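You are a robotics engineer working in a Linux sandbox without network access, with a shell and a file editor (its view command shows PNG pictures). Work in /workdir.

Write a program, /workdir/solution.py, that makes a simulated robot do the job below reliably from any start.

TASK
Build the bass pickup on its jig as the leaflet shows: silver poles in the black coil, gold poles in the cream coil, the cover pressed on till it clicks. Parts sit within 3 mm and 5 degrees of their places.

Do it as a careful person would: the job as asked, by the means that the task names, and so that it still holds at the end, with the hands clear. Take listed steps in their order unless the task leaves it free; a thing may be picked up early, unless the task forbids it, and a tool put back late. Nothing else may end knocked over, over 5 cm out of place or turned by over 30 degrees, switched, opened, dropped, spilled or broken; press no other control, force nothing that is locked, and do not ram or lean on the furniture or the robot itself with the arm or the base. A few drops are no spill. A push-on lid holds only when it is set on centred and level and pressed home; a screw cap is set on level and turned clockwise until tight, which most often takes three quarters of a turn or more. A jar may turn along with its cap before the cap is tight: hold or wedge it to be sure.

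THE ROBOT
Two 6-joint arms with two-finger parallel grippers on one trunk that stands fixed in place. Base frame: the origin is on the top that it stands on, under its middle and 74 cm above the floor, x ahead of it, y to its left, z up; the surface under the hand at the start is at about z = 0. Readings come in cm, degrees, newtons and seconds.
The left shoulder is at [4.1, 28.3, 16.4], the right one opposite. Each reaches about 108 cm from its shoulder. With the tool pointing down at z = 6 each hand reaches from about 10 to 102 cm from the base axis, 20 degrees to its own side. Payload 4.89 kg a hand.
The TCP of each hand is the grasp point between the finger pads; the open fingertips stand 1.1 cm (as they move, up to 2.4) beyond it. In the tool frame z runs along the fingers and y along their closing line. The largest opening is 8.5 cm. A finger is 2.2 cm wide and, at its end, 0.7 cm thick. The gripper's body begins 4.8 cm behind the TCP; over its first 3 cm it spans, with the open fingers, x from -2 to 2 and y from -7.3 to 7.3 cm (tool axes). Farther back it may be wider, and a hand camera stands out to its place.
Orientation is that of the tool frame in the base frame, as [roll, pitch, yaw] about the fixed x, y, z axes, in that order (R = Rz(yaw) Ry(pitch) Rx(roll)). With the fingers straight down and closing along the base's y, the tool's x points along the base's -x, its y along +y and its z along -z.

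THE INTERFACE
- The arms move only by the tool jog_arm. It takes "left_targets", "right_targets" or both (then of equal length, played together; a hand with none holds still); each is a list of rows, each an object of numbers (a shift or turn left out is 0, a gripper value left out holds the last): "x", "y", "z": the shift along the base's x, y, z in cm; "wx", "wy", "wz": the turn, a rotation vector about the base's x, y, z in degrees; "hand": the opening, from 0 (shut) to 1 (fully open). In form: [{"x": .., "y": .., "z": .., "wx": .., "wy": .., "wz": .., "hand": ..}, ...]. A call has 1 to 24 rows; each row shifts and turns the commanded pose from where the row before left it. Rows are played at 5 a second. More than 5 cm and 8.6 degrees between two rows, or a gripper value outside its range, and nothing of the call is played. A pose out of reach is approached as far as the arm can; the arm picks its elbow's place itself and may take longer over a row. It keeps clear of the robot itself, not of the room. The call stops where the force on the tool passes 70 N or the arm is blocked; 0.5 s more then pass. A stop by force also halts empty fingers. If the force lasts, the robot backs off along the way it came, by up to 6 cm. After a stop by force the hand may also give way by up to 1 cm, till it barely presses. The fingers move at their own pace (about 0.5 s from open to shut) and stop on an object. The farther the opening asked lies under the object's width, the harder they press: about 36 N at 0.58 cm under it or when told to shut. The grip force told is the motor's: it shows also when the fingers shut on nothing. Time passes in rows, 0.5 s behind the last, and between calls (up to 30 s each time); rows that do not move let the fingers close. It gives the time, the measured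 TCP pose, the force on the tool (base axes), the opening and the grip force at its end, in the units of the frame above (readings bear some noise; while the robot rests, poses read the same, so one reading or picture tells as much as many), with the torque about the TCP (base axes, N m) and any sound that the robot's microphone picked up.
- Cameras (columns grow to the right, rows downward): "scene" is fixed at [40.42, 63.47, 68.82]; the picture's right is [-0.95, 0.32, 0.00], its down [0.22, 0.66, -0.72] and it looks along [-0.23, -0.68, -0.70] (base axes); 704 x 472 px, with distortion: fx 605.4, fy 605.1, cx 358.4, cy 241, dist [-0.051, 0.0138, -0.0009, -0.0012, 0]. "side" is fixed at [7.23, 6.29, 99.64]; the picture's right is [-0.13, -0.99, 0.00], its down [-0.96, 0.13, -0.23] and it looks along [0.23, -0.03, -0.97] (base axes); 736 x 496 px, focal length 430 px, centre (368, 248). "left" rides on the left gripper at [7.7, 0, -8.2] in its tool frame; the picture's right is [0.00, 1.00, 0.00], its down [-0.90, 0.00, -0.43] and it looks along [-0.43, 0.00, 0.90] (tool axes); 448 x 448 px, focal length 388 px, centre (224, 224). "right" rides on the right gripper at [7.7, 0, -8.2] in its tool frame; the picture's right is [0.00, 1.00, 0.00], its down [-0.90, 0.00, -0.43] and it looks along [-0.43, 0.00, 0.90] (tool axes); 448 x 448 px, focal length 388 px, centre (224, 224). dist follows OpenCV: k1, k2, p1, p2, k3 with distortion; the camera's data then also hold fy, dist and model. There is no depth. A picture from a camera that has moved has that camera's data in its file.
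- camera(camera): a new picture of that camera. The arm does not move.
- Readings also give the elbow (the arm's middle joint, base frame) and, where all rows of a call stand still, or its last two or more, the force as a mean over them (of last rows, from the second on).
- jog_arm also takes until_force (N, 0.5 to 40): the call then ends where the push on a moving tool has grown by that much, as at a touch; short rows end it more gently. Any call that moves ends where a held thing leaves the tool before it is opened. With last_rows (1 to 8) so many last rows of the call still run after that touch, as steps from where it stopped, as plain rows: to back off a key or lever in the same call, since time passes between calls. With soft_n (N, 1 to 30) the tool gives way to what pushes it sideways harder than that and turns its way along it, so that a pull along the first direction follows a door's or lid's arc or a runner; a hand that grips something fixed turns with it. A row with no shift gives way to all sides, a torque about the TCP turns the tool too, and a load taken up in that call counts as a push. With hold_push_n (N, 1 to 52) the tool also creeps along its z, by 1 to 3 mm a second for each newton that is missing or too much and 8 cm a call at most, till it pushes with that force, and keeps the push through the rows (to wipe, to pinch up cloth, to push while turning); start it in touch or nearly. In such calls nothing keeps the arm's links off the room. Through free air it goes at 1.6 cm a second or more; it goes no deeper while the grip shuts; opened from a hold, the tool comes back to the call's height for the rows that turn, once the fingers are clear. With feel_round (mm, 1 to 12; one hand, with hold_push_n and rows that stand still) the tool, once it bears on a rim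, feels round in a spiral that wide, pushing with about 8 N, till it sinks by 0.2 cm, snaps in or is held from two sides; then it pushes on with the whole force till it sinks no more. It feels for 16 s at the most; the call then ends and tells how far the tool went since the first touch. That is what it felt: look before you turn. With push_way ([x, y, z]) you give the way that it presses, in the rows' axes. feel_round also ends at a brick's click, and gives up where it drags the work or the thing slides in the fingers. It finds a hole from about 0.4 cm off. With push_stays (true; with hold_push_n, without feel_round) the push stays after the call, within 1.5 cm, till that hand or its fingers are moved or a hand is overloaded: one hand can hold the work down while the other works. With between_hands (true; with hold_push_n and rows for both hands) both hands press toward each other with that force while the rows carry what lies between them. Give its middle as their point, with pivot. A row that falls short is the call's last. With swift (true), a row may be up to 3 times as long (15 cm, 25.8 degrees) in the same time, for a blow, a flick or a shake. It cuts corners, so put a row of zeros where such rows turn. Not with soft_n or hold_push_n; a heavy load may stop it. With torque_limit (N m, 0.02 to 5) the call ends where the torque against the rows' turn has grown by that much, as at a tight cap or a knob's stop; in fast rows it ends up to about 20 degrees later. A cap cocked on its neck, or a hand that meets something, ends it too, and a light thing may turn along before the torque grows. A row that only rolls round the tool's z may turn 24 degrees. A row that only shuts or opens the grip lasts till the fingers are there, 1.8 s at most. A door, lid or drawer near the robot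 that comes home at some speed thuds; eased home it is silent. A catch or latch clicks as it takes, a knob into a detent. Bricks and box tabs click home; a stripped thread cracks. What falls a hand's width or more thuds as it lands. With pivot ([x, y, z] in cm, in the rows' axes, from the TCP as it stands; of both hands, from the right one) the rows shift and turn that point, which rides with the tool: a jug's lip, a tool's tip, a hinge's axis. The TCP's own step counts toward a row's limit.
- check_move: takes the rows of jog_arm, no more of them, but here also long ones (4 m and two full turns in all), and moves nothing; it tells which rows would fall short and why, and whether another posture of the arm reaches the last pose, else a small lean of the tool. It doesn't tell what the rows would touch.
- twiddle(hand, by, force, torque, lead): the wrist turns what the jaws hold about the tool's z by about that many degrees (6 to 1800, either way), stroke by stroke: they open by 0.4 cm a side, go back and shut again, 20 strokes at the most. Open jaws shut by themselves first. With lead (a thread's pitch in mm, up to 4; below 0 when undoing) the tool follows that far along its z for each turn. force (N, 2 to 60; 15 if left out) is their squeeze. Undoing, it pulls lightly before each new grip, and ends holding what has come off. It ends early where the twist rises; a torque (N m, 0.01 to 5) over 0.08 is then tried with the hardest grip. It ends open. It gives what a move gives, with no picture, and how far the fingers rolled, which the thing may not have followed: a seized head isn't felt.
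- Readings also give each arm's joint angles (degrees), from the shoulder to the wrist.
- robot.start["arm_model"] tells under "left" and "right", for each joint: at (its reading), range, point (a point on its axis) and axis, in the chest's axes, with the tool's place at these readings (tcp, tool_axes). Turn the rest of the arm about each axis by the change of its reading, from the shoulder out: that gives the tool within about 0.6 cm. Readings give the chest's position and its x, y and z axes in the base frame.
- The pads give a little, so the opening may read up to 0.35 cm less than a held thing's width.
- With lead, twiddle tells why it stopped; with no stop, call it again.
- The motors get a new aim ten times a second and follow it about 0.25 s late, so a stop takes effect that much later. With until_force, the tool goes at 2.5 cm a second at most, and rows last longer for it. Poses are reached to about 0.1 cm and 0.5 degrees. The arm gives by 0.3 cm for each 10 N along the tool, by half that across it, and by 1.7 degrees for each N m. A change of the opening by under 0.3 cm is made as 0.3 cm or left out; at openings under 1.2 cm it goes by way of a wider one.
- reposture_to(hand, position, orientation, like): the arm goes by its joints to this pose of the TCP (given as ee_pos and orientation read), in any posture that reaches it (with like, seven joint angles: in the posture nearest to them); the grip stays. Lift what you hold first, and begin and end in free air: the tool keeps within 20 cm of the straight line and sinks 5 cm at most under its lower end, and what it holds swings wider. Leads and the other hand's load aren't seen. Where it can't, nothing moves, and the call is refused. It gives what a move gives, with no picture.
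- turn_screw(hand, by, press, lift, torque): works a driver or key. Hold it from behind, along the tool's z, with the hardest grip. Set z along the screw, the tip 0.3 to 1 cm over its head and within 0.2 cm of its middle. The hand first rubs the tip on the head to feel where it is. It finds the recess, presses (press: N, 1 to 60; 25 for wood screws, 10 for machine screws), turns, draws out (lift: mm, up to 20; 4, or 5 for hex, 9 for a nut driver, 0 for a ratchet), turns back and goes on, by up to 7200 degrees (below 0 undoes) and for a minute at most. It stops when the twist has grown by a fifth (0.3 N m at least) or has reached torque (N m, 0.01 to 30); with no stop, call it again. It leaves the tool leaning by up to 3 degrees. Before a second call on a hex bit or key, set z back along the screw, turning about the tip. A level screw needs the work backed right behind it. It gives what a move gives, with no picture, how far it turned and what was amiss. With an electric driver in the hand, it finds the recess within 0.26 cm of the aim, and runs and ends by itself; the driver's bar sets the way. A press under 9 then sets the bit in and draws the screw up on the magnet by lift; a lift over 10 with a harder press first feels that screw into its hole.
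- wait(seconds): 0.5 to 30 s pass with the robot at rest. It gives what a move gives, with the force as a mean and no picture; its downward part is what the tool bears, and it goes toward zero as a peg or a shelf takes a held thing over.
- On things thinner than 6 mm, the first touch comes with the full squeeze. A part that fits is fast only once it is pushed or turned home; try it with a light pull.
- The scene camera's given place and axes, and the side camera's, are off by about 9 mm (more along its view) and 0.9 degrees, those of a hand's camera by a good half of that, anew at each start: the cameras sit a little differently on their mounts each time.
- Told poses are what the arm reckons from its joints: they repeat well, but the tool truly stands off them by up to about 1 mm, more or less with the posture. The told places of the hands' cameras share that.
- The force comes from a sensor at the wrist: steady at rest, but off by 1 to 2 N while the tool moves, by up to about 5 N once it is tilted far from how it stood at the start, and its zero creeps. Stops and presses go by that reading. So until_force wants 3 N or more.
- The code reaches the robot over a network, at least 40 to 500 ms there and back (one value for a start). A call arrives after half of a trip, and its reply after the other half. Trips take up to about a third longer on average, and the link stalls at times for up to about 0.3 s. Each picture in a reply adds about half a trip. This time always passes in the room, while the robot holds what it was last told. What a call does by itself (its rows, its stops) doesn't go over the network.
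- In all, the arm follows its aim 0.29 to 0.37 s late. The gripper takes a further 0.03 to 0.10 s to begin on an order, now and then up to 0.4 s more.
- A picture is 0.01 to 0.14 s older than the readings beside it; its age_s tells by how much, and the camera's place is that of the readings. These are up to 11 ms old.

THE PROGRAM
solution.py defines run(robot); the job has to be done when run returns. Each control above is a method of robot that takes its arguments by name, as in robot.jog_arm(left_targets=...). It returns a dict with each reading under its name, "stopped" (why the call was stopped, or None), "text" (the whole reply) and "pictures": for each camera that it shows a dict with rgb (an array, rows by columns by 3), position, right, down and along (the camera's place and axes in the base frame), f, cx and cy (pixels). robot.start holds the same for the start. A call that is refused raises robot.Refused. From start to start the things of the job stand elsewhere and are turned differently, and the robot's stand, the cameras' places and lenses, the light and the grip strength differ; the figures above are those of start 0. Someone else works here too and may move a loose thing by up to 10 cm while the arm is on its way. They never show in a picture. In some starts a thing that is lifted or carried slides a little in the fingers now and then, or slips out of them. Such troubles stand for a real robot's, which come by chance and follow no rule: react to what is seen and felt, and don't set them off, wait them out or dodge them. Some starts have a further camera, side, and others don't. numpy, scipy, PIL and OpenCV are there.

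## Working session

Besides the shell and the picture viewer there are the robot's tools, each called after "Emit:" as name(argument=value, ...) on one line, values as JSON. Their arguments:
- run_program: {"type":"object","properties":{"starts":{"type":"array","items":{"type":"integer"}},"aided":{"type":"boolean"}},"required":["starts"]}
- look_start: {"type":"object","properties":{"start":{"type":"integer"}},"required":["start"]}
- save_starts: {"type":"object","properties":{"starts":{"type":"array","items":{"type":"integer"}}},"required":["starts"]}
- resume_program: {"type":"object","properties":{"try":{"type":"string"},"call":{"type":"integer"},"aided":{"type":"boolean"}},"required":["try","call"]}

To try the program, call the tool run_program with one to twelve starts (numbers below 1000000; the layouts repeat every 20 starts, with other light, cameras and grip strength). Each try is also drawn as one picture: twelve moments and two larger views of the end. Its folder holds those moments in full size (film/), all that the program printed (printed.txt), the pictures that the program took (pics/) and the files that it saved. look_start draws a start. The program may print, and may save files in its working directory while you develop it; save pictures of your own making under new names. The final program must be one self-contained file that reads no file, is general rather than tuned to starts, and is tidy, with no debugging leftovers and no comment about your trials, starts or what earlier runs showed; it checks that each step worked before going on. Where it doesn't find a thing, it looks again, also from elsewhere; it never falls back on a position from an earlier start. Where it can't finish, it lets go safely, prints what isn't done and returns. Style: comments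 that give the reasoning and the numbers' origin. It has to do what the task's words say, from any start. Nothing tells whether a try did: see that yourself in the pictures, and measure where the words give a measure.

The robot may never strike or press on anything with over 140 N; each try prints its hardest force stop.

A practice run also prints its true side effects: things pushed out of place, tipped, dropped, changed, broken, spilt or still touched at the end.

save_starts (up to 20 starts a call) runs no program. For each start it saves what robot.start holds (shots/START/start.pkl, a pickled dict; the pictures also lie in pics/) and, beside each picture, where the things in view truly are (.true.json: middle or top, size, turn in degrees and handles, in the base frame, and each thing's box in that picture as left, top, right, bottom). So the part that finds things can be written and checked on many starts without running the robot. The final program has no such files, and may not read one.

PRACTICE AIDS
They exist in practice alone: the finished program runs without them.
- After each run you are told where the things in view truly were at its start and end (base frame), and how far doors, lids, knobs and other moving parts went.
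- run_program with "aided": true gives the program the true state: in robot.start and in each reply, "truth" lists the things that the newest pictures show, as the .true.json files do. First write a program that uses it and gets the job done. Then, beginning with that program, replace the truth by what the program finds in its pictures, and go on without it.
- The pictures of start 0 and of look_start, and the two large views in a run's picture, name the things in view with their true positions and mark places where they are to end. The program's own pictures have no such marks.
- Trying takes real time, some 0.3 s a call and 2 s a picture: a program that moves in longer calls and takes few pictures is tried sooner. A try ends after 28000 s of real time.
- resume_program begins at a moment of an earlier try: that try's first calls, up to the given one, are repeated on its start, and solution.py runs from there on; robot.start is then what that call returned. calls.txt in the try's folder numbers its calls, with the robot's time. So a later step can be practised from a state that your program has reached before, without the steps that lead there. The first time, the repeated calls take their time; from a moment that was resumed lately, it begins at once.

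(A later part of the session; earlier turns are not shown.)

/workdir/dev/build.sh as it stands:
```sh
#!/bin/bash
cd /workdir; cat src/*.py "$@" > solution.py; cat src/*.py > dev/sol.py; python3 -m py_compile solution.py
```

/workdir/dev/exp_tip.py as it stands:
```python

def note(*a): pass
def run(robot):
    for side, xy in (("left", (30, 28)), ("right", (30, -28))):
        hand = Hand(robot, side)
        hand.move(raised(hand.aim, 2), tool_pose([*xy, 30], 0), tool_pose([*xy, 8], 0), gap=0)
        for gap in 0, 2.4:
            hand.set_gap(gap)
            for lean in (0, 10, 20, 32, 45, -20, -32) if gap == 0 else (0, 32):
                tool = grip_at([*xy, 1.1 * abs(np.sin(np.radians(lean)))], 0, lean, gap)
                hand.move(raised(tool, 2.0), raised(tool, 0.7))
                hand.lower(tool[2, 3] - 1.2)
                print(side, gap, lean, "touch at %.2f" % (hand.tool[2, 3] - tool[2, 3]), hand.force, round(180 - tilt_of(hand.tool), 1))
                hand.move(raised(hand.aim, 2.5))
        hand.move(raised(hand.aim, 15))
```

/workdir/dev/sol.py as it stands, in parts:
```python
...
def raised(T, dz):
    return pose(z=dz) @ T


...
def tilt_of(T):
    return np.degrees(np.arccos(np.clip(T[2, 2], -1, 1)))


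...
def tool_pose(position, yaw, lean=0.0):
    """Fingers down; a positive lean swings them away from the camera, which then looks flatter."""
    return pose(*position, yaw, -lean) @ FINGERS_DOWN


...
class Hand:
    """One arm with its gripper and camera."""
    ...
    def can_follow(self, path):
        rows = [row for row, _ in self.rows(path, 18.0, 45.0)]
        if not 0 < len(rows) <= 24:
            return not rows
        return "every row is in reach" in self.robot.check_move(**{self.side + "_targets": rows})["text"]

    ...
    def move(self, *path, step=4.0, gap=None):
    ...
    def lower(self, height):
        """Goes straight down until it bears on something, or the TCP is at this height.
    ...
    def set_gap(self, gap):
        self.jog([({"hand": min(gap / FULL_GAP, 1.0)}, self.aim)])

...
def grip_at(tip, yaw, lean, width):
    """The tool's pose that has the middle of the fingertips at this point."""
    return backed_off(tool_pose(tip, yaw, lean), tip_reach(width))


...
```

```bash
cd /workdir && cat src/g_handling.py
```

```text
# ---------------------------------------------------------------- picking up and putting down

LIFT = 6.0                # parts are lifted this far: the finished pickup is 4.75 cm tall
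SPARE, TIGHT = 1.2, 0.55  # the fingers open this much wider than the part, with room and without
POLE_TIP = 1.45           # the fingertips' height on a pole: a third of it is between the pads

# A way to take a thing: how unwelcome it is, the tool's pose in the thing's frame, the width that is
# gripped, and where the part goes next: to its "seat", the "other hand", or a better place on the "bench".
Grip = collections.namedtuple("Grip", "cost pose width goal")


def grip_at(tip, yaw, lean, width):
    """The tool's pose that has the middle of the fingertips at this point."""
    return backed_off(tool_pose(tip, yaw, lean), tip_reach(width))


def upright_grips(step):
    """Off-centre, leaning and high grips cost more; the worst only serve to get a part out of a tight spot."""
    if step.shape is POLE:
        return [Grip(0.012 * abs(lean), grip_at([0, 0, step.tip], yaw, lean, step.width), step.width,
                     "seat" if abs(lean) < 30 else "bench")
                for yaw in range(0, 360, 15) for lean in (0, 12, -12, 24, -24, 34, -34)]
    grips = []
    for yaw, x, lean, rise in itertools.product((0, 180), range(-3, 4), (0, 10, -10, 20, -20, 32, -32, -45), (0, 0.6)):
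        if step.tip + rise < step.top - 0.25:
            # Leaning lowers a corner of the 2.2 cm wide fingertip, so the tip is raised by as much.
            tip = [x, 0, step.tip + rise + 1.1 * abs(np.sin(np.radians(lean)))]
            direct = abs(x) <= 2 and abs(lean) <= 20
            cost = 0.1 * abs(x) + 0.03 * abs(lean) + rise + (not direct)
            grips.append(Grip(cost, grip_at(tip, yaw, lean, step.width), step.width, "seat" if direct else "bench"))
    return grips


def lying_grips(thing):
    """Grips for a part on its side. They are set out in a frame in its middle, with z up and x along it."""
    _, width, height = thing.shape.size
    if thing.shape is not POLE:
        lie = pose(z=height / 2, roll=-90 * np.sign(thing.pose[2, 1]))
        return [Grip(0.1 * abs(x) + 0.03 * abs(lean), lie @ grip_at([x, 0, max(width / 2 - 1.2, -0.2)], yaw, lean, height),
                     height, "bench") for yaw in (0, 180) for x in range(-3, 4) for lean in (0, 15, -15)]
    # A pole is taken with a corner of the pads. Square across and just short of its middle, that leaves an end
    # free for the other hand. One that has rolled against something is first fetched from there at any angle.
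    grips = []
    for yaw, corner, lean in itertools.product(range(0, 360, 5), SIGNS, (0, 15, 30)):
        sine, cosine = abs(pose(yaw=yaw)[[1, 0], 0])
        width, square = POLE_WIDTH * cosine + height * sine, yaw % 180 == 0 and corner > 0 and lean < 30
        tool = grip_at([-0.1 if square else 0.3 * corner, 0, -0.3], 0, -lean * corner, width) @ pose(x=1.1 * corner)
        grips.append(Grip(0.01 * lean + (0 if square else 1.5 + sine * cosine / 2),
                          pose(z=height / 2, roll=-90) @ pose(yaw=90 + yaw) @ tool, width, "other hand" if square else "bench"))
    return grips


def room_for(bench, tool, points, thing):
    """How far the points stay from other things, here and on the way in along the fingers and out upward."""
    swept = np.vstack([carry(T, points) for T in (tool, backed_off(tool, 3), backed_off(tool, LIFT), raised(tool, 3))])
    # The tall things are known less exactly.
    return min(distance_to(swept, bench.solids(tool, thing)), distance_to(swept, [tall.solid for tall in bench.tall]) - 0.5)


def plan_grip(bench, thing, grips):
    """The hand, the grip, the opening to come with and the path to over the thing; or None."""
    options, middle = {hand: [] for hand in bench.hands}, thing.outside.mean(0, keepdims=True)
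    for grip in grips:
        tool = thing.pose @ grip.pose
        hands = [hand for hand in bench.hands if hand.suits(tool)]
        if not hands or carry(tool, hand_skin(grip.width))[:, 2].min() < 0.03:
            continue
        if hidden(middle, carry(tool, CAMERA_AT), [tall.solid for tall in bench.tall]):
            continue
        for spare in SPARE, TIGHT:
            room = room_for(bench, tool, hand_skin(grip.width + spare), thing)
            if room > 0:
                cost = grip.cost + (SPARE - spare) / 2 - min(room, 0.6)
                cost += sum(abs(tool - T).max() < 0.4 for T in bench.failed_grips)
                for hand in hands:
                    # The far arm has to reach round the mast and the near arm's base.
                    bias = abs(hand.twist(tool)) / 1500 - 0.006 * hand.outward * tool[1, 3]
                    options[hand].append((cost + bias, grip, grip.width + spare))
                break
    for choices in options.values():
        choices.sort(key=lambda option: option[0])
    for hand in sorted(filter(options.get, options), key=lambda hand: options[hand][0][0]):
        bench.make_way(hand, thing.pose)
        for _, grip, gap in options[hand][:40]:
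            tool = thing.pose @ grip.pose
            path = bench.route(hand, backed_off(tool, LIFT), tool)
            if path:
                note("plan", hand.side, thing.name, thing.pose[:3, 3].round(1), "tilt %.0f cost %.2f" % (tilt_of(thing.pose), _), "lean %.0f" % (180 - tilt_of(tool)), round(gap - grip.width, 1), grip.goal, round(grip.width, 2))
                return hand, grip, gap, path
    note("no plan", thing.name, thing.pose[:3, 3].round(1), [len(o) for o in options.values()])
    return None


def see_close(bench, hand, thing, enough):
    """Measures a loose thing from just above, and returns the picture."""
    view, solids = hand.look(), bench.solids(thing.pose, thing) + [tall.solid for tall in bench.tall]
    if thing.views:
        T, _ = fit_askew(thing.shape, thing.pose, thing.views + [view], solids)
        quality = fit(thing.shape, T, [view], FREE / 20, solids, reach=3)[1]
    elif thing.lying:
        bars = find_bars([view], around(thing.middle, 2.5), thing.pose[2, 3] - POLE_WIDTH / 2)
        T, quality = (bars[0].pose, 1) if bars else (thing.pose, 0)
        T = T if T[:3, 2] @ thing.pose[:3, 2] > 0 else T @ about_middle(POLE, pose(pitch=180))
    else:
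        T, quality = fit_close(thing.shape, thing.pose, [view], FLAT, solids)
    note("close", thing.name, name_by_colour(thing.shape, T, [view], solids), round(quality, 2), step_of(inv(thing.pose) @ T), colour_at(carry(T, thing.shape.spots), [view], solids).round(2))
    if quality < enough:
        raise Setback(f"the {thing.name} isn't where it was")
    thing.pose = T
    return view


def pick_up(bench, wanted, thing, hand, grip, gap, path):
    """Lifts the thing. False where, from close by, it isn't the wanted part or needs another plan."""
    planned = thing.pose
    hand.move(*path, gap=gap)
    bench.failed_grips.append(planned @ grip.pose)  # until it has worked
    view = see_close(bench, hand, thing, 0.7)
    if not thing.lying:
        name = name_by_colour(thing.shape, thing.pose, [view])
        if not name:
            raise Setback(f"what looked like the {wanted} is something else")
        thing.name, thing.seen_close = name, True
    if not thing.lying and thing.name != wanted or apart(thing.pose, planned) > 0.8:
        bench.failed_grips.pop()
        return False
    tool = thing.pose @ grip.pose
    if not hand.can_follow([backed_off(tool, 2.5), tool]):
        return False
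    hand.move(backed_off(tool, 2.5))
    if hand.probe(2.5 * tool[:3, 2]):
        raise Setback(f"the fingers touched something beside the {thing.name}")
    if not thing.lying:  # it may have been moved while the fingers came down
        planned = thing.pose
        see_close(bench, hand, thing, 0.55)
        if apart(thing.pose, planned) > 0.5:
            raise Setback(f"the {thing.name} has moved")
    hand.set_gap(0)
    note("gap", hand.gap, grip.width)
    # The pads give by up to 0.35 cm, and a pole that is taken at an angle may turn square between them.
    if not (POLE_WIDTH if thing.shape is POLE else grip.width) - 0.4 < hand.gap < grip.width + 0.3:
        raise Setback(f"the fingers missed the {thing.name}")
    # The jaws centre and square the part; they leave its place along and up the pads as it was.
    held, middle = inv(grip.pose), [0, 0, thing.shape.size[2] / 2]
    shift = carry(inv(hand.tool) @ thing.pose, middle) - carry(held, middle)
    hand.thing, hand.held = thing, shifted(held, shift * [1, 0, 1])
    bench.loose.remove(thing)
    bench.failed_grips.pop()
    hand.move(raised(tool, 1.0), raised(tool, LIFT), step=1.5)
    return True


def slide_clear(bench, thing):
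    """Slides a part that the fingers can't get round into the open, under their shut tips. False if it can't."""
    solids = bench.solids(thing.pose, thing) + [other.solid for other in bench.tall + bench.arm_bases]
    least = min(distance_to(thing.outside, solids), 0.4) - 0.15  # it may slide along what it lies against
    ways = []
    for yaw, length in itertools.product(range(0, 360, 15), (3, 6, 9)):
        shift = carry(pose(yaw=yaw), [length, 0, 0])
        rooms = [distance_to(thing.outside + k * shift, solids) for k in np.linspace(0, 1, 2 * length + 1)]
        if min(rooms) > least:
            # Room counts up to a finger's need; so does coming nearer to the jig, where both hands reach well.
            ways.append((min(rooms[-1], 2.5) - 0.15 * apart(shifted(thing.pose, shift), bench.jig.pose), shift))
    top = np.r_[thing.middle[:2, 3], carry(thing.pose, corners_of(thing.shape.boxes[0]))[:, 2].max()]
    tools = [grip_at(top, yaw, lean, 0) for lean in (0, 20, -20, 40, -40) for yaw in range(0, 360, 30)]
    for _, shift in sorted(ways, key=lambda way: -way[0])[:3]:
        roomy = [tool for tool in tools
                 if all(room_for(bench, shifted(tool, k * shift), hand_skin(0), thing) > 0 for k in (0, 0.5, 1))]
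        for hand in sorted(bench.hands, key=lambda hand: -hand.outward * top[1]):
            for tool in [tool for tool in roomy if hand.suits(tool) and hand.suits(shifted(tool, shift))][:20]:
                bench.make_way(hand, tool)
                path = bench.route(hand, backed_off(tool, LIFT), raised(tool, 1.5), tool, shifted(tool, shift))
                if path:
                    note("slide", hand.side, thing.name, thing.pose[:3, 3].round(1), shift.round(1), "lean %.0f" % (180 - tilt_of(tool)))
                    hand.move(*path, raised(tool, 1.5), gap=0)
                    hand.lower(tool[2, 3] - 1.0)
                    hand.move(shifted(hand.aim, shift), step=0.6)
                    thing.pose = shifted(thing.pose, shift)
                    hand.move(raised(hand.aim, 2), step=1.0)
                    return True
    return False


def hand_over(bench, giver):
    """Passes a pole that was picked up lying to the other hand, which takes it by its free end."""
    taker, pole = bench.other(giver), giver.thing
    if giver.held[0, 2] > 0:  # its two ends are alike, so the free one can be called its top
        giver.held = giver.held @ pose(z=pole.shape.size[2], roll=180)
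    # The hands meet in a V over the middle of the bench, each with its camera on the outside.
    give = tool_pose([32, 0, 12], -90 * giver.outward, 45)
    outside = giver.held[2, :2]
    grip = grip_at([0, 0, POLE_TIP], np.degrees(np.arctan2(-outside[1], -outside[0])), 0, POLE_WIDTH)
    take = give @ giver.held @ grip
    for hand, goal in (giver, give), (taker, backed_off(take, 5)):
        if hand.swing:
            hand.swing_to(AHEAD)
        path = bench.route(hand, goal)
        if not path:
            raise Setback("the hands can't meet")
        hand.move(*path, gap=POLE_WIDTH + SPARE if hand is taker else None)
    taker.move(backed_off(take, 2))
    taker.probe(2 * take[:3, 2])
    taker.set_gap(0)
    note("taken", taker.gap, taker.force, step_of(inv(take) @ taker.tool))
    if abs(taker.gap - POLE_WIDTH) > 0.3:
        taker.let_go(SPARE)
        raise Setback("the other hand missed the pole")
    taker.thing, taker.held = pole, inv(taker.tool) @ giver.tool @ giver.held
    giver.let_go(SPARE)
    return taker


def put_down(bench, hand):
    """Sets what the hand holds on a free spot nearby, if it can upright or so nearly that it rights itself."""
    upright = inv(hand.held)
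    axis = np.cross(upright[:3, 2], -UP)
    lean = 180 - tilt_of(upright)
    # The hand can lean by 50 degrees. A pole must stand, the others fall on their faces from 60 degrees or more.
    # Failing that, the part is laid down as it was taken, where there is more room to take it again.
    tilts = [0, lean] if lean < 50 else [90] if hand.thing.shape is POLE else [45, 90]
    points = np.vstack([hand_skin(round(hand.gap + SPARE, 1)), hand.outside])
    # The station's mat reaches 28 cm to either side of the jig.
    spots = grid(range(18, 42, 3), bench.jig.pose[1, 3] + np.arange(-24, 25, 3), 0)
    spots = sorted(spots, key=lambda spot: np.linalg.norm(spot[:2] - hand.tool[:2, 3]))
    for tilt in tilts:
        turned = nudge(np.r_[0, 0, 0, np.radians(tilt) * axis / (np.linalg.norm(axis) + 1e-9)]) @ upright
        lowest = carry(turned, points)[:, 2].min()
        if carry(turned @ hand.held, hand.thing.shape.skin)[:, 2].min() - lowest > 0.6 and tilt < tilts[-1]:
            continue  # the hand would touch down long before the part
        first = yaw_of(hand.tool @ FINGERS_DOWN) - yaw_of(turned @ FINGERS_DOWN)
        tools = (pose(*spot - lowest * UP, first + yaw) @ turned for spot in spots for yaw in (0, 60, -60, 120, -120, 180))
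        roomy = (tool for tool in tools if hand.suits(tool) and room_for(bench, tool, points, hand.thing) > 2.0)
        for tool in itertools.islice(roomy, 25):
            bench.make_way(hand, tool)
            path = bench.route(hand, raised(tool, 1.2), tool)
            if path:
                note("put down", hand.thing.name, tilt, lean, tool[:3, 3].round(1))
                hand.move(*path)
                hand.probe(-1.4 * UP)
                return hand.let_go(SPARE)
    raise Unfinished(f"there is no room to put the {hand.thing.name} down")


def get_clear(bench, hand):
    """After a setback: empties the hand and lifts it off the work."""
    if hand.thing:
        hand.move(raised(hand.aim, 3), step=1.0)
        put_down(bench, hand)
    elif carry(hand.tool, hand.outside)[:, 2].min() < LIFT:
        hand.let_go(0.5)
```

```bash
cd /workdir && cat src/h_job.py; cat dev/debug.py dev/cfg.py dev/drops.py
```

```text
# ---------------------------------------------------------------- the job

# One step of the leaflet.
#   base, seat:      the index of the built thing that takes the part, and the part's place on that
#   width, tip, top: the part is gripped across this width, with the fingertips this high on a side that ends at top
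#   mouth, floor:    how far over the seat the part can first catch on something, and the fingers
#   slack:           a part that bears on something within this of its depth is in, one that is higher has caught
Step = collections.namedtuple("Step", "name shape base seat width tip top mouth floor slack")

STEPS = [
    # The plate is too thin to pinch off the bench, so it is taken by its two rails.
    Step("plate", PLATE, 0, pose(z=JIG_TOP), 4.5, 0.28, RAIL_TOP, JIG_PIN_TOP - JIG_TOP, 0, 0.3),
    # The magnet lies between stops that are 0.24 cm high.
    Step("magnet", MAGNET, 1, pose(z=PLATE_TOP), 1.2, 0.18, 0.6, 0.24, 0, 0.13),
    Step("black coil", COIL, 1, pose(y=ROW_Y, z=RAIL_TOP), 2.3, 0.15, 1.3, PLATE_PIN_TOP - RAIL_TOP, 0, 0.3),
    # No finger fits between the coils: the second is held by its top, started on its pins and let go.
    Step("cream coil", COIL, 1, pose(y=-ROW_Y, z=RAIL_TOP), 2.3, 0.9, 1.3, 1.3, 1.3, 0.15),
    # A pole stands on the plate, 1.9 cm under the coil's top, where the fingers must stop.
    *(Step(name, POLE, base, pose(x=x, z=PLATE_TOP - RAIL_TOP), POLE_WIDTH, POLE_TIP, 2.2, 1.9, 1.9, 0.3)
      for name, base in (("silver pole", 3), ("gold pole", 4)) for x in HOLES_X),
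    # The cover first bears on its catches, 0.17 cm over home.
    Step("cover", COVER, 1, pose(z=PLATE_TOP), 5.38, 1.0, 2.15, 2.2, 0, 0.4),
]

BUILT = np.array([0.3, 0.3, 0.002, 1e-4, 1e-4, 0.02])  # leeway of a part that sits in its seat


def choose(bench, step):
    """The loose thing to try next. From afar a pole's colour can deceive, so any pole may be worth a close look."""
    for shift in 0.0, 4.0, None:
        things = [thing for thing in bench.loose if thing.tries < 5
                  and (thing.name == step.name or thing.shape is step.shape is POLE and not thing.seen_close)]
        if things:
            # One that has fallen onto the work goes first: it is in the others' way.
            return min(things, key=lambda thing: (thing.tries // 2, thing.name != step.name,
                                                  not bench.on_the_work(thing), thing.lying))
        if shift is not None:
            bench.survey(step, shift)
    raise Unfinished(f"no {step.name} was found that can be taken")


def see_held(hand, view):
    """Measures how the part sits in the fingers.

    One picture tells little about depth, so the part is taken to be as deep in the fingers as before,
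    unless the picture agrees clearly better with its having slid down and swung between the pads.
    """
    thing, guess = hand.thing, hand.tool @ hand.held
    # Only the larger parts have enough edges to tell a shift along the pads from one in depth.
    along = 0.03 if thing.shape in (POLE, MAGNET) else 0.3
    T, quality = fit_close(thing.shape, guess, [view], np.array([along, 0.3, 0.01, 0.03, 0.005, 0.03]), reach=4)
    note("held", round(quality, 2), step_of(inv(guess) @ T))
    # The holes behind a pole look too much like its rims to tell a slide by. The dark magnet's long sides
    # are vague, so it counts as unmoved while its ends, which lie across the picture, are in place.
    _, normal, _, found = find_edges(view, thing.shape, T, (), 2)
    ends = abs(normal[:, 1]) > 0.8
    if thing.shape is not POLE and not (thing.shape is MAGNET and found[ends].sum() > 0.8 * ends.sum()):
        pads = hand.tool @ pose(z=1.5)
        fits = [fit(thing.shape, raised(pads @ pose(pitch=swing) @ inv(pads) @ guess, -drop), [view],
                    np.array([along, 0.3, 1.0, 0.03, 0.2, 0.03]), reach=6)
                for drop in (0, 0.3, 0.6, 0.9) for swing in (0, 8, -8, 16, -16)]
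        slid, slid_quality = max(fits, key=lambda result: result[1])
        change = abs(step_of(inv(guess) @ slid))
        if slid_quality > quality + 0.1 and (change[:3].max() > 0.2 or change[4] > np.radians(4)):
            T, quality = slid, slid_quality
            note("slid", round(quality, 2), step_of(inv(guess) @ T))
    if quality < 0.4:
        raise Setback(f"the {thing.name} has shifted in the fingers")
    thing.pose, hand.held = T, inv(hand.tool) @ T


def see_seat(bench, step, view, thing):
    """The seat's pose in this picture: the jig is measured first, then the part that bears the seat."""
    jig, quality = fit(JIG, bench.jig.pose, [view], JIG_LEEWAY,
                       [other.solid for other in bench.built[1:] + [thing]], reach=6)
    note("jig", round(quality, 2), step_of(inv(bench.jig.pose) @ jig))
    if quality > 0.6:
        shift = jig @ inv(bench.jig.pose)
        for other in bench.built:
            other.pose = shift @ other.pose
    base = bench.built[step.base]
    if step.base:
        solids = [other.solid for other in bench.built[1:] + [thing] if other is not base]
        T, quality = fit(base.shape, base.pose, [view], BUILT, solids, reach=4)
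        note("base", round(quality, 2), step_of(inv(base.pose) @ T))
        if quality > 0.6:
            base.pose = T
    return base.pose @ step.seat


def line_up(bench, step, hand, turn, hover):
    """Lines the part up over its seat by sight. Returns the tool's pose with the part home."""
    for _ in range(3):
        view = hand.look()
        see_held(hand, view)
        seat = see_seat(bench, step, view, hand.thing) @ turn
        home = seat @ inv(hand.held)
        error = step_of(inv(seat) @ hand.thing.pose)
        note("error", error)
        # Part and seat are seen in one picture, so so small a rest can be made up blind.
        if np.linalg.norm(error[:2]) < 0.25 and np.linalg.norm(error[3:]) < 0.03:
            break
        hand.move(raised(home, hover))
    return home


def press_to_click(hand, most):
    """Pushes down, 7 N harder each time, until the cover clicks or the push has grown by `most`."""
    unloaded = hand.force[2]
    for _ in range(6):
        if "snap" in hand.heard or hand.force[2] - unloaded > most:
            break
        hand.move(raised(hand.aim, -0.2))
        note("press", hand.force, hand.tool[2, 3].round(2), hand.heard)


def set_in(bench, step, hand):
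    """Carries the part over its seat, lines it up there and sets it in by touch."""
    seat, hover = bench.built[step.base].pose @ step.seat, step.mouth + 0.7
    # Every part fits either way round; a pole's frame is turned so that the fingers close across the coil.
    if step.shape is POLE:
        hand.held = hand.held @ pose(yaw=yaw_of(inv(hand.held) @ FINGERS_DOWN))
    for turn in sorted((pose(), pose(yaw=180)), key=lambda T: abs(hand.twist(seat @ T @ inv(hand.held)))):
        tool = raised(seat @ turn @ inv(hand.held), hover)
        bench.make_way(hand, tool)
        path = bench.route(hand, raised(tool, max(0, LIFT - seat[2, 3] - hover)), tool)
        if path:
            break
    else:
        raise Setback(f"the {step.name} can't be brought to the jig in this grip")
    hand.move(*path)
    if hand.probe((tool - hand.aim)[:3, 3]):
        raise Setback(f"something is in the {step.name}'s way")
    hand.heard = ""
    for _ in range(2):
        home = line_up(bench, step, hand, turn, hover)
        fingertips = carry(inv(hand.held), np.vstack([corners_of(pad) for pad in finger_boxes(step.width)[:2]]))
        depth = home[2, 3] + max(0, step.floor - fingertips[:, 2].min())
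        hand.move(raised(home, hover))
        hand.lower(depth - 0.5)
        note("set", round(hand.tool[2, 3] - depth, 2), "let go", round(depth - home[2, 3], 2), hand.force)
        if hand.tool[2, 3] > depth + step.slack:
            hand.feel()
            hand.lower(depth - 0.5)
            note("felt", round(hand.tool[2, 3] - depth, 2), hand.force, step_of(inv(home) @ hand.tool))
        if hand.tool[2, 3] < depth + step.slack:
            if step.shape is COVER:
                press_to_click(hand, 20)  # harder, and it slides in the fingers
            hand.ease()
            return hand.let_go(TIGHT)
        hand.move(raised(hand.aim, home[2, 3] + hover - hand.tool[2, 3]), raised(home, hover), step=1.0)
    raise Setback(f"the {step.name} doesn't go in")


def bear_on(bench, hand, shape, seat):
    """Bears with the shut fingertips on the middle of a part in its seat. Returns how high over home it is."""
    tools = [seat @ grip_at([0, 0, shape.size[2]], yaw, 0, 0) for yaw in (0, 180)]
    tool = min(tools, key=lambda tool: abs(hand.twist(tool)))
    path = bench.route(hand, raised(tool, 1.5), tool)
    if not path:
        raise Setback("the fingertips can't get to the seat")
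    hand.move(*path, gap=0)
    hand.lower(tool[2, 3] - 0.8)
    note("bear", round(hand.tool[2, 3] - tool[2, 3], 2), hand.force)
    return hand.tool[2, 3] - tool[2, 3]


def is_seated(bench, step, hand, thing):
    """Whether the part that has left the hand sits in its seat."""
    hand.set_gap(FULL_GAP)
    views = [hand.look()]
    thing.pose = bench.built[step.base].pose @ step.seat
    thing.pose = seat = see_seat(bench, step, views[0], thing)
    solids = [other.solid for other in bench.built]
    if step.shape is POLE:
        leeway = np.array([0.02, 0.02, 1.0, 1e-4, 1e-4, 1e-4])  # the hole leaves it only its height to differ in
    else:
        leeway = FREE
        views += bench.views_from(hand, [viewpoint(seat[:3, 3], 19, yaw * hand.outward, 0) for yaw in (0, 30, -30)], 1)
    T, quality = fit_close(step.shape, seat, views, leeway, solids)
    corners = corners_of(step.shape.boxes[0])
    off = abs(carry(T, corners) - carry(seat, corners)).max(0)
    there = quality > 0.6 and off[:2].max() < 0.3 and name_by_colour(step.shape, T, views, solids)
    note("seated?", step.name, there, round(quality, 2), off.round(2), step_of(inv(seat) @ T))
    if step.shape is COVER:
        if "snap" not in hand.heard and there and off[2] < 0.6:
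            bear_on(bench, hand, COVER, seat)
            press_to_click(hand, 32)  # 40 N in all; a push fit takes up to 30
            hand.move(raised(hand.aim, 5))
        return "snap" in hand.heard
    if step.shape is POLE:
        # The rim of an empty hole fits the model too, but 0.2 cm lower. In doubt, touch has to tell.
        if quality > 0.7 and off[2] < 0.1:
            return True
        height = bear_on(bench, hand, POLE, seat)
        hand.move(raised(hand.aim, 5))
        return -0.24 < height < 0.16  # the coil's top is 0.3 cm lower, and all touches read about 0.06 low
    thing.pose, _ = fit(step.shape, seat, views[:1], BUILT, solids, reach=4)
    return there and off[2] < 0.22  # the lowest thing to catch on is a magnet's stop


def attempt(bench, step, thing):
    """Tries to bring the thing to its seat, or to where it is easier to take. False if it was left alone."""
    plan = plan_grip(bench, thing, lying_grips(thing) if thing.lying else upright_grips(step))
    thing.tries += 1 if plan else 2
    if not plan:
        # A pole would fall or roll, and sliding a part off the work would drag the others along.
        return thing.shape is not POLE and not bench.on_the_work(thing) and slide_clear(bench, thing)
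    if not pick_up(bench, step.name, thing, *plan):
        return False
    hand, grip = plan[:2]
    if grip.goal == "seat":
        set_in(bench, step, hand)
    else:
        put_down(bench, hand_over(bench, hand) if grip.goal == "other hand" else hand)
    return True


def went_in(bench, step, thing):
    """Sees what came of an attempt: whether the part sits in its seat, or else where it is now."""
    for hand in bench.hands:
        get_clear(bench, hand)
    near_seat = thing not in bench.loose and apart(thing.pose, bench.built[step.base].pose @ step.seat) < 3
    if near_seat and is_seated(bench, step, bench.working, thing):
        return True
    bench.look_round(thing.pose, step)
    return False


def do_step(bench, step):
    thing = None
    for _ in range(24):
        try:
            if thing and went_in(bench, step, thing):
                return bench.built.append(thing)
            thing = None
            thing = choose(bench, step)
            if not attempt(bench, step, thing):
                thing = None
        except Setback as setback:
            print(f"Setback: {setback}.")
            note("SETBACK", setback)
    raise Unfinished(f"the {step.name} couldn't be put in place")


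def run(robot):
    bench = Bench(robot)
    try:
        bench.get_ready()
        plates = [thing.pose for thing in bench.loose if thing.shape is PLATE]
        for step in STEPS:
            note("=====", step.name)
            do_step(bench, step)
            if plates:
                bench.look_round(plates.pop())  # the plate may have hidden other things
        print("The pickup is built and its cover has clicked.")
    except (Unfinished, Setback, robot.Refused) as reason:
        undone = dict.fromkeys(step.name for step in STEPS[max(len(bench.built) - 1, 0):])
        print(f"Stopped: {reason}. Not done: {', '.join(undone)}.")
    for hand in bench.hands:
        try:
            get_clear(bench, hand)
            bench.park(hand)
        except (Unfinished, Setback, robot.Refused) as reason:
            print(f"The {hand.side} hand isn't clear: {reason}.")


# ======================= development only
import pickle, time
_log = open("notes.txt", "w")
_shots = []
def note(*a):
    out = []
    for x in a:
        if isinstance(x, np.ndarray) and x.shape == (6,):
            x = "[%.2f %.2f %.2f | %.1f %.1f %.1f]" % (*x[:3], *np.degrees(x[3:]))
        out.append(str(x))
    print("#%d" % (len(_shots) - 1), *out, file=_log, flush=True)
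_look = Hand.look
def _look2(self):
    r = self.robot.camera(camera=self.side)
    v = View(r["pictures"][self.side], self.lens, self.tool, self.gap)
    v.number = len(_shots)
    _shots.append(dict(side=self.side, pic=r["pictures"][self.side], tool=self.tool, gap=self.gap, truth=r.get("truth"), lens=self.lens, fits=[]))
    return v
Hand.look = _look2
_fit = fit
def fit(shape, guess, views, leeway, solids=(), reach=10, lens=None):
    T, q = _fit(shape, guess, views, leeway, solids, reach, lens)
    if not lens and len(_shots[views[-1].number]["fits"]) < 12:
        name = [k for k, s in globals().items() if s is shape][0]
        _shots[views[-1].number]["fits"].append(dict(shape=name, guess=guess, T=T, q=q, leeway=leeway, solids=list(solids)))
    return T, q
_run = run
def run(robot):
    try:
        _run(robot)
    except Unfinished as e:
        print("UNFINISHED", e)
    finally:
        for s in _shots:
            s["lens"] = dict(vars(s["lens"]))
        pickle.dump(_shots, open("shots.pkl", "wb"))
        print("pictures", len(_shots), "cpu", round(time.process_time()))

_calls = open("moves.txt", "w")
_jog = Hand.jog
def _jog2(self, rows, **o):
    want = rows[-1][1]
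    try:
        r = _jog(self, rows, **o)
    except Setback:
        print("#%d SLIP" % (len(_shots) - 1), self.tool[:3, 3].round(2), self.gap, self.reply["stopped"], self.reply.get("heard"), file=_calls, flush=True)
        raise
    d = self.tool[:3, 3] - want[:3, 3]
    print("#%d t%.1f" % (len(_shots) - 1, self.reply["t"]), self.side[0], len(rows), o, "at", self.tool[:3, 3].round(2), "yaw %.0f tw %.0f/%.0f" % (yaw_of(self.tool @ FINGERS_DOWN), self.twist(self.tool), self.reply[self.side + "_joint angles"][6]), "off", d.round(2), np.degrees(step_of(self.tool @ inv(want))[3:]).round(1), "gap", self.gap, "F", self.force, r and r[:200], [l for l in self.reply["text"].split("\n") if any(k in l for k in ("sound", "click", "short", "thud", "heard"))], file=_calls, flush=True)
    return r
Hand.jog = _jog2
def _can(self, path):
    rows = [row for row, _ in self.rows(path, 18.0, 45.0)]
    if not 0 < len(rows) <= 24: return not rows
    t = self.robot.check_move(**{self.side + "_targets": rows})["text"]
    ok = "every row is in reach" in t
    if not ok: print("CHECK", self.side, len(rows), path[-1][:3, 3].round(1), "yaw %.0f tilt %.0f tw %.0f" % (yaw_of(path[-1] @ FINGERS_DOWN), tilt_of(path[-1] @ FINGERS_DOWN), self.twist(path[-1])), t[:500].replace("\n", " "), file=_calls, flush=True)
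    return ok
Hand.can_follow = _can

# watchdog
_count = [0]
_read = Hand.read
def _read2(self, reply):
    _count[0] += 1
    if _count[0] > WATCHDOG: raise RuntimeError("watchdog")
    _read(self, reply)
Hand.read = _read2
WATCHDOG = 1300
_checks = [0]
_can1 = Hand.can_follow
def _can2(self, path):
    _checks[0] += 1
    if _checks[0] > 1500: raise RuntimeError("watchdog checks")
    return _can1(self, path)
Hand.can_follow = _can2
DROPS={"pole":0.6}; MOST_DROPS=3; SEED=0; NEAREST=0; FETCH=(1,3)

# injected drops: DROPS maps a part's name to the chance that a carry of it ends in a drop
_move = Hand.move
_rng = None
_left = [MOST_DROPS]
def _move2(self, *path, step=4.0, gap=None):
    global _rng
    import sys
    if _rng is None: _rng = np.random.default_rng(int(abs(self.robot.start["left_ee_pos"][0]) * 1000) + SEED)
    if self.thing and sys._getframe(1).f_code.co_name == "set_in" and len(path) > 2 and _left[0] and _rng.random() < DROPS.get(self.thing.name.split()[-1], 0):
        _left[0] -= 1
        rows = self.rows(path, 2.5, 8.0)
        far = [k for k, (_, T) in enumerate(rows) if apart(T, rows[-1][1]) >= NEAREST] or [0]
        rows = rows[:_rng.choice(far) + 1]
        rows[-1][0]["hand"] = min((self.gap + 1) / FULL_GAP, 1)
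        thing, self.thing = self.thing, None
        self.jog(rows + [({}, rows[-1][1])])
        self.set_gap(0)
        self.thing = thing
        note("DROP", thing.name, self.tool[:3, 3].round(1))
        raise Setback(f"the {self.lose().name} was dropped on purpose")
    return _move(self, *path, step=step, gap=gap)
Hand.move = _move2
_lying = lying_grips
_nl = [0]
def lying_grips(thing):
    grips = _lying(thing); _nl[0] += 1
    if thing.shape is POLE and _nl[0] in FETCH:
        r = np.random.default_rng(int(abs(thing.pose[0, 3]) * 1000))
        grips = [g._replace(cost=3 * r.random()) for g in grips if g.goal == "bench"]
    return grips
```

```bash
cd /workdir && bash dev/build.sh dev/exp_tip.py && tail -20 solution.py | head -5
```

```text
        try:
            get_clear(bench, hand)
            bench.park(hand)
        except (Unfinished, Setback, robot.Refused) as reason:
            print(f"The {hand.side} hand isn't clear: {reason}.")
```

Emit:
run_program(starts=[0])

```text
start 0: the program crashed; ended at 37 s after 18 calls; force stops 0; side effects: none; picture: runs/020_start0/film.png
truly, at the start (base frame, cm): base plate middle [33.7, 19.0, 1.8], turned 66.0 degrees; bar magnet middle [36.1, 21.3, 1.3], turned -70.0 degrees; black coil middle [8.7, 14.9, 0.7], turned 49.0 degrees; silver pole piece middle [16.4, 2.9, 1.1], turned -62.0 degrees; silver pole piece middle [19.6, 7.0, 1.1], turned -111.0 degrees; silver pole piece middle [15.5, -21.6, 1.1], turned -122.0 degrees; silver pole piece middle [37.3, -2.2, 1.1], turned 87.0 degrees; cream coil middle [37.0, -15.4, 0.7], turned -36.0 degrees; gold pole piece middle [40.8, -24.0, 1.1], turned -154.0 degrees; gold pole piece middle [34.6, 7.8, 1.1], turned -22.0 degrees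; gold pole piece middle [43.1, 9.5, 1.1], turned 159.0 degrees; gold pole piece middle [31.6, -7.2, 1.1], turned -95.0 degrees; bass cover middle [7.5, -21.3, 1.1], turned 154.0 degrees; leaflet middle [56.2, 2.3, 13.3], turned -93.0 degrees; magnet rest middle [36.0, 21.2, 0.5], turned -70.0 degrees; knurled nut middle [30.3, 41.5, 1.8], turned -90.0 degrees
truly, at the end (base frame, cm): base plate middle [33.7, 19.0, 1.8], turned 66.0 degrees; bar magnet middle [36.1, 21.3, 1.3], turned -70.0 degrees; black coil middle [8.7, 14.9, 0.7], turned 49.0 degrees; silver pole piece middle [15.5, -21.6, 1.1], turned -122.0 degrees; silver pole piece middle [37.3, -2.2, 1.1], turned 87.0 degrees; cream coil middle [37.0, -15.4, 0.7], turned -36.0 degrees; gold pole piece middle [40.8, -24.0, 1.1], turned -154.0 degrees; gold pole piece middle [34.6, 7.8, 1.1], turned -22.0 degrees; gold pole piece middle [43.1, 9.5, 1.1], turned 159.0 degrees; gold pole piece middle [31.6, -7.2, 1.1], turned -95.0 degrees; bass cover middle [7.5, -21.3, 1.1], turned 154.0 degrees; magnet rest middle [36.0, 21.2, 0.5], turned -70.0 degrees; plate rest middle [21.8, 19.5, 0.7], turned -90.0 degrees; knurled nut middle [30.3, 41.5, 1.8], turned -90.0 degrees; peg board middle [28.3, 41.5, 1.0], turned -90.0 degrees; pickup cover middle [34.3, 50.3, 0.9], turned -86.0 degrees
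left 0 0 touch at -0.02 [-3.2  1.3  9.6] 0.0
left 0 10 touch at 1.89 [-0.3  0.8  0. ] 7.7
Traceback (most recent call last):
  File "solution.py", line 1733, in run
    hand.move(raised(tool, 2.0), raised(tool, 0.7))
    ~~~~~~~~~^^^^^^^^^^^^^^^^^^^^^^^^^^^^^^^^^^^^^^
  File "solution.py", line 952, in move
    raise Setback(f"the {self.side} arm stopped: {stopped}")
<run_path>.Setback: the left arm stopped: it fell short
```

```bash
cd /workdir && cat > dev/exp_tip.py <<'E'

def note(*a): pass
def run(robot):
    for side, xy, yaw in (("left", (37, 31), 90), ("right", (35, -33), -90)):
        hand = Hand(robot, side)
        hand.move(raised(hand.aim, 2), tool_pose([*xy, 30], yaw), tool_pose([*xy, 8], yaw), gap=0)
        for gap in 0, 2.4:
            hand.set_gap(gap)
            for lean in (0, 5, 10, 20, 32, 45, -10, -20, -32) if gap == 0 else (0, 20, 32):
                tool = grip_at([*xy, 1.1 * abs(np.sin(np.radians(lean)))], yaw, lean, gap)
                if not hand.can_follow([raised(tool, 2.0), tool]):
                    print(side, lean, "no reach"); continue
                hand.move(raised(tool, 2.0), raised(tool, 0.7))
                hand.lower(tool[2, 3] - 1.2)
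                print(side, gap, lean, "touch at %.2f" % (hand.tool[2, 3] - tool[2, 3]), hand.force, round(180 - tilt_of(hand.tool), 1))
                hand.move(raised(hand.aim, 2.5))
        hand.move(raised(hand.aim, 15))
E
bash dev/build.sh dev/exp_tip.py
```

```text
(no output)
```

Emit:
run_program(starts=[0])

```text
start 0: the program ran to its end; ended at 176 s after 130 calls; force stops 1, the hardest at 70 N; side effects: none; picture: runs/021_start0/film.png
truly, at the start (base frame, cm): base plate middle [33.7, 19.0, 1.8], turned 66.0 degrees; bar magnet middle [36.1, 21.3, 1.3], turned -70.0 degrees; black coil middle [8.7, 14.9, 0.7], turned 49.0 degrees; silver pole piece middle [16.4, 2.9, 1.1], turned -62.0 degrees; silver pole piece middle [19.6, 7.0, 1.1], turned -111.0 degrees; silver pole piece middle [15.5, -21.6, 1.1], turned -122.0 degrees; silver pole piece middle [37.3, -2.2, 1.1], turned 87.0 degrees; cream coil middle [37.0, -15.4, 0.7], turned -36.0 degrees; gold pole piece middle [40.8, -24.0, 1.1], turned -154.0 degrees; gold pole piece middle [34.6, 7.8, 1.1], turned -22.0 degrees; gold pole piece middle [43.1, 9.5, 1.1], turned 159.0 degrees; gold pole piece middle [31.6, -7.2, 1.1], turned -95.0 degrees; bass cover middle [7.5, -21.3, 1.1], turned 154.0 degrees; leaflet middle [56.2, 2.3, 13.3], turned -93.0 degrees; magnet rest middle [36.0, 21.2, 0.5], turned -70.0 degrees; knurled nut middle [30.3, 41.5, 1.8], turned -90.0 degrees
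truly, at the end (base frame, cm): base plate middle [33.7, 19.0, 1.8], turned 66.0 degrees; bar magnet middle [36.1, 21.3, 1.3], turned -70.0 degrees; black coil middle [8.7, 14.9, 0.7], turned 49.0 degrees; silver pole piece middle [16.4, 2.9, 1.1], turned -62.0 degrees; silver pole piece middle [19.6, 7.0, 1.1], turned -111.0 degrees; cream coil middle [37.0, -15.4, 0.7], turned -36.0 degrees; gold pole piece middle [43.1, 9.5, 1.1], turned 159.0 degrees; bass cover middle [7.5, -21.3, 1.1], turned 154.0 degrees; magnet rest middle [36.0, 21.2, 0.5], turned -70.0 degrees; knurled nut middle [30.3, 41.5, 1.8], turned -90.0 degrees; peg board middle [28.3, 41.5, 1.0], turned -90.0 degrees; plate rest middle [21.8, 19.5, 0.7], turned -90.0 degrees; pickup cover middle [34.3, 50.3, 0.9], turned -86.0 degrees; pole rack middle [23.3, -14.5, 0.7], turned -90.0 degrees; control knob middle [42.8, 50.3, 1.0], turned -90.0 degrees; bare pickup middle [22.8, 50.3, 0.9], turned -95.0 degrees
left 0 0 touch at -0.03 [-3.2  0.1  9.4] 0.1
left 0 5 touch at -0.04 [-2.7  1.4  9.4] 4.9
left 0 10 touch at -0.03 [-2.4  1.   9.2] 9.9
left 0 20 touch at -0.04 [-3.   1.2  8.3] 20.2
left 0 32 touch at -0.04 [-3.7  2.1  8.3] 32.2
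left 0 45 touch at -0.02 [-3.3  2.1  9.7] 45.2
left 0 -10 touch at -0.03 [-2.  -0.6 10.3] 9.9
left 0 -20 touch at -0.04 [-2.3 -0.7 11. ] 19.8
left 0 -32 touch at -0.02 [-1.4 -0.2 13.2] 32.2
left 2.4 0 touch at -0.01 [-1.3  0.   8.8] 0.1
left 2.4 20 touch at -0.01 [-3.1  1.2  9.1] 20.0
left 2.4 32 touch at -0.02 [-3.   1.7  8.3] 32.1
right 0 0 touch at -0.05 [-2.   0.5 11. ] 0.1
right 0 5 touch at -0.05 [-2.2 -0.3 10.4] 4.9
right 0 10 touch at -0.06 [-2.8 -1.  11.6] 9.7
right 0 20 touch at -0.06 [-2.3 -0.9 12.2] 19.8
right 0 32 touch at -0.06 [-3.4 -1.5 13.3] 32.4
right 0 45 touch at -0.06 [-3.7 -0.9 14.9] 45.2
right 0 -10 touch at -0.06 [-1.9  0.4 10.4] 9.9
right 0 -20 touch at -0.05 [-1.8  1.7 11. ] 19.9
right 0 -32 touch at -0.06 [-0.9  1.8 12. ] 32.1
right 2.4 0 touch at -0.03 [-2.   0.  10.3] 0.1
right 2.4 20 touch at -0.04 [-2.  -0.9 11.4] 20.0
right 2.4 32 touch at -0.06 [-2.7 -0.9 12.9] 32.2
```

```bash
cd /workdir && ls runs/021_start0; grep -n -i "stop\|70" runs/021_start0/calls.txt | cut -c1-260 | head -40
```

```text
calls.txt
film
film.png
pics
printed.txt
solution.py
52:52 70.6 s jog_arm
70:70 96.1 s jog_arm
```

```bash
cd /workdir && cat >> dev/exp_tip.py <<'E'

_read = Hand.read
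def _read2(self, reply):
    _read(self, reply)
    s = reply.get("stopped")
    if s and ("70" in str(s) or "force" in str(s)) and "grown" not in str(s): print("   STOP", self.side, self.tool[:3, 3].round(2), self.force, str(s)[:200])
Hand.read = _read2
E
bash dev/build.sh dev/exp_tip.py; grep -h "" runs/019_start126/moves.txt | grep "until_force" | grep -v None | head -3 | cut -c1-500
```

```text
#22 t143.0 l 12 {'until_force': 5} at [24.74 10.06  4.97] yaw -90 tw -51/-51 off [-0.    0.02  0.54] [ 0.  -0.   0.1] gap 4.52 F [-0.4  0.   0.7] stopped in row 11 (left hand): the force on the tool changed by as much as was asked; the commanded pose now lies on the row's line, as far along as the tool got []
```

Emit:
run_program(starts=[0])

```text
start 0: the program ran to its end; ended at 177 s after 130 calls; force stops 0; side effects: none; picture: runs/022_start0/film.png
truly, at the start (base frame, cm): base plate middle [33.7, 19.0, 1.8], turned 66.0 degrees; bar magnet middle [36.1, 21.3, 1.3], turned -70.0 degrees; black coil middle [8.7, 14.9, 0.7], turned 49.0 degrees; silver pole piece middle [16.4, 2.9, 1.1], turned -62.0 degrees; silver pole piece middle [19.6, 7.0, 1.1], turned -111.0 degrees; silver pole piece middle [15.5, -21.6, 1.1], turned -122.0 degrees; silver pole piece middle [37.3, -2.2, 1.1], turned 87.0 degrees; cream coil middle [37.0, -15.4, 0.7], turned -36.0 degrees; gold pole piece middle [40.8, -24.0, 1.1], turned -154.0 degrees; gold pole piece middle [34.6, 7.8, 1.1], turned -22.0 degrees; gold pole piece middle [43.1, 9.5, 1.1], turned 159.0 degrees; gold pole piece middle [31.6, -7.2, 1.1], turned -95.0 degrees; bass cover middle [7.5, -21.3, 1.1], turned 154.0 degrees; leaflet middle [56.2, 2.3, 13.3], turned -93.0 degrees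; magnet rest middle [36.0, 21.2, 0.5], turned -70.0 degrees; knurled nut middle [30.3, 41.5, 1.8], turned -90.0 degrees
truly, at the end (base frame, cm): base plate middle [33.7, 19.0, 1.8], turned 66.0 degrees; bar magnet middle [36.1, 21.3, 1.3], turned -70.0 degrees; black coil middle [8.7, 14.9, 0.7], turned 49.0 degrees; silver pole piece middle [16.4, 2.9, 1.1], turned -62.0 degrees; silver pole piece middle [19.6, 7.0, 1.1], turned -111.0 degrees; cream coil middle [37.0, -15.4, 0.7], turned -36.0 degrees; gold pole piece middle [43.1, 9.5, 1.1], turned 159.0 degrees; bass cover middle [7.5, -21.3, 1.1], turned 154.0 degrees; knurled nut middle [30.3, 41.5, 1.8], turned -90.0 degrees; peg board middle [28.3, 41.5, 1.0], turned -90.0 degrees; plate rest middle [21.8, 19.5, 0.7], turned -90.0 degrees; pickup cover middle [34.3, 50.3, 0.9], turned -86.0 degrees; pole rack middle [23.3, -14.5, 0.7], turned -90.0 degrees; control knob middle [42.8, 50.3, 1.0], turned -90.0 degrees; bare pickup middle [22.8, 50.3, 0.9], turned -95.0 degrees; pickup cover middle [34.3, 55.9, 0.9], turned -89.0 degrees
s asked; the commanded pose now lies on the row's line, as far along as the tool got
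right 0 10 touch at -0.06 [-2.4 -1.  11.2] 9.9
   STOP right [ 34.99 -32.2    2.61] [-0.3 -0.1  3.1] stopped in row 6 (right hand): the force on the tool changed by as much as was asked; the commanded pose now lies on the row's line, as far along as the tool got
right 0 20 touch at -0.06 [-3.1 -0.8 12. ] 19.9
   STOP right [ 34.98 -31.73   2.61] [-0.5 -0.2  4.4] stopped in row 7 (right hand): the force on the tool changed by as much as was asked; the commanded pose now lies on the row's line, as far along as the tool got
right 0 32 touch at -0.05 [-2.9 -1.2 13.4] 32.3
   STOP right [ 35.01 -31.28   2.45] [-1.1 -0.4  4.3] stopped in row 6 (right hand): the force on the tool changed by as much as was asked; the commanded pose now lies on the row's line, as far along as the tool got
right 0 45 touch at -0.06 [-3.9 -1.3 14.6] 45.2
   STOP right [ 35.03 -33.41   2.53] [ 0.7 -0.4  1.2] stopped in row 7 (right hand): the force on the tool changed by as much as was asked; the commanded pose now lies on the row's line, as far along as the tool got
right 0 -10 touch at -0.07 [-2.1  0.5 10.3] 10.2
   STOP right [ 34.98 -33.86   2.61] [1.  0.3 0.8] stopped in row 7 (right hand): the force on the tool changed by as much as was asked; the commanded pose now lies on the row's line, as far along as the tool got
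right 0 -20 touch at -0.05 [-1.7  1.6 11.1] 20.1
   STOP right [ 34.98 -34.29   2.59] [1.3 0.1 0.6] stopped in row 7 (right hand): the force on the tool changed by as much as was asked; the commanded pose now lies on the row's line, as far along as the tool got
right 0 -32 touch at -0.07 [-1.   2.  11.7] 32.1
   STOP right [ 34.99 -33.01   2.39] [0. 0. 2.] stopped in row 7 (right hand): the force on the tool changed by as much as was asked; the commanded pose now lies on the row's line, as far along as the tool got
right 2.4 0 touch at -0.04 [-2.1  0.4 10.5] 0.1
   STOP right [ 34.96 -32.19   2.6 ] [-0.7 -0.2  3.1] stopped in row 7 (right hand): the force on the tool changed by as much as was asked; the commanded pose now lies on the row's line, as far along as the tool got
right 2.4 20 touch at -0.06 [-2.3 -0.9 11.3] 20.2
   STOP right [ 35.   -31.75   2.59] [0.  0.3 3.2] stopped in row 6 (right hand): the force on the tool changed by as much as was asked; the commanded pose now lies on the row's line, as far along as the tool got
right 2.4 32 touch at -0.06 [-2.1 -1.1 12.4] 32.0
```

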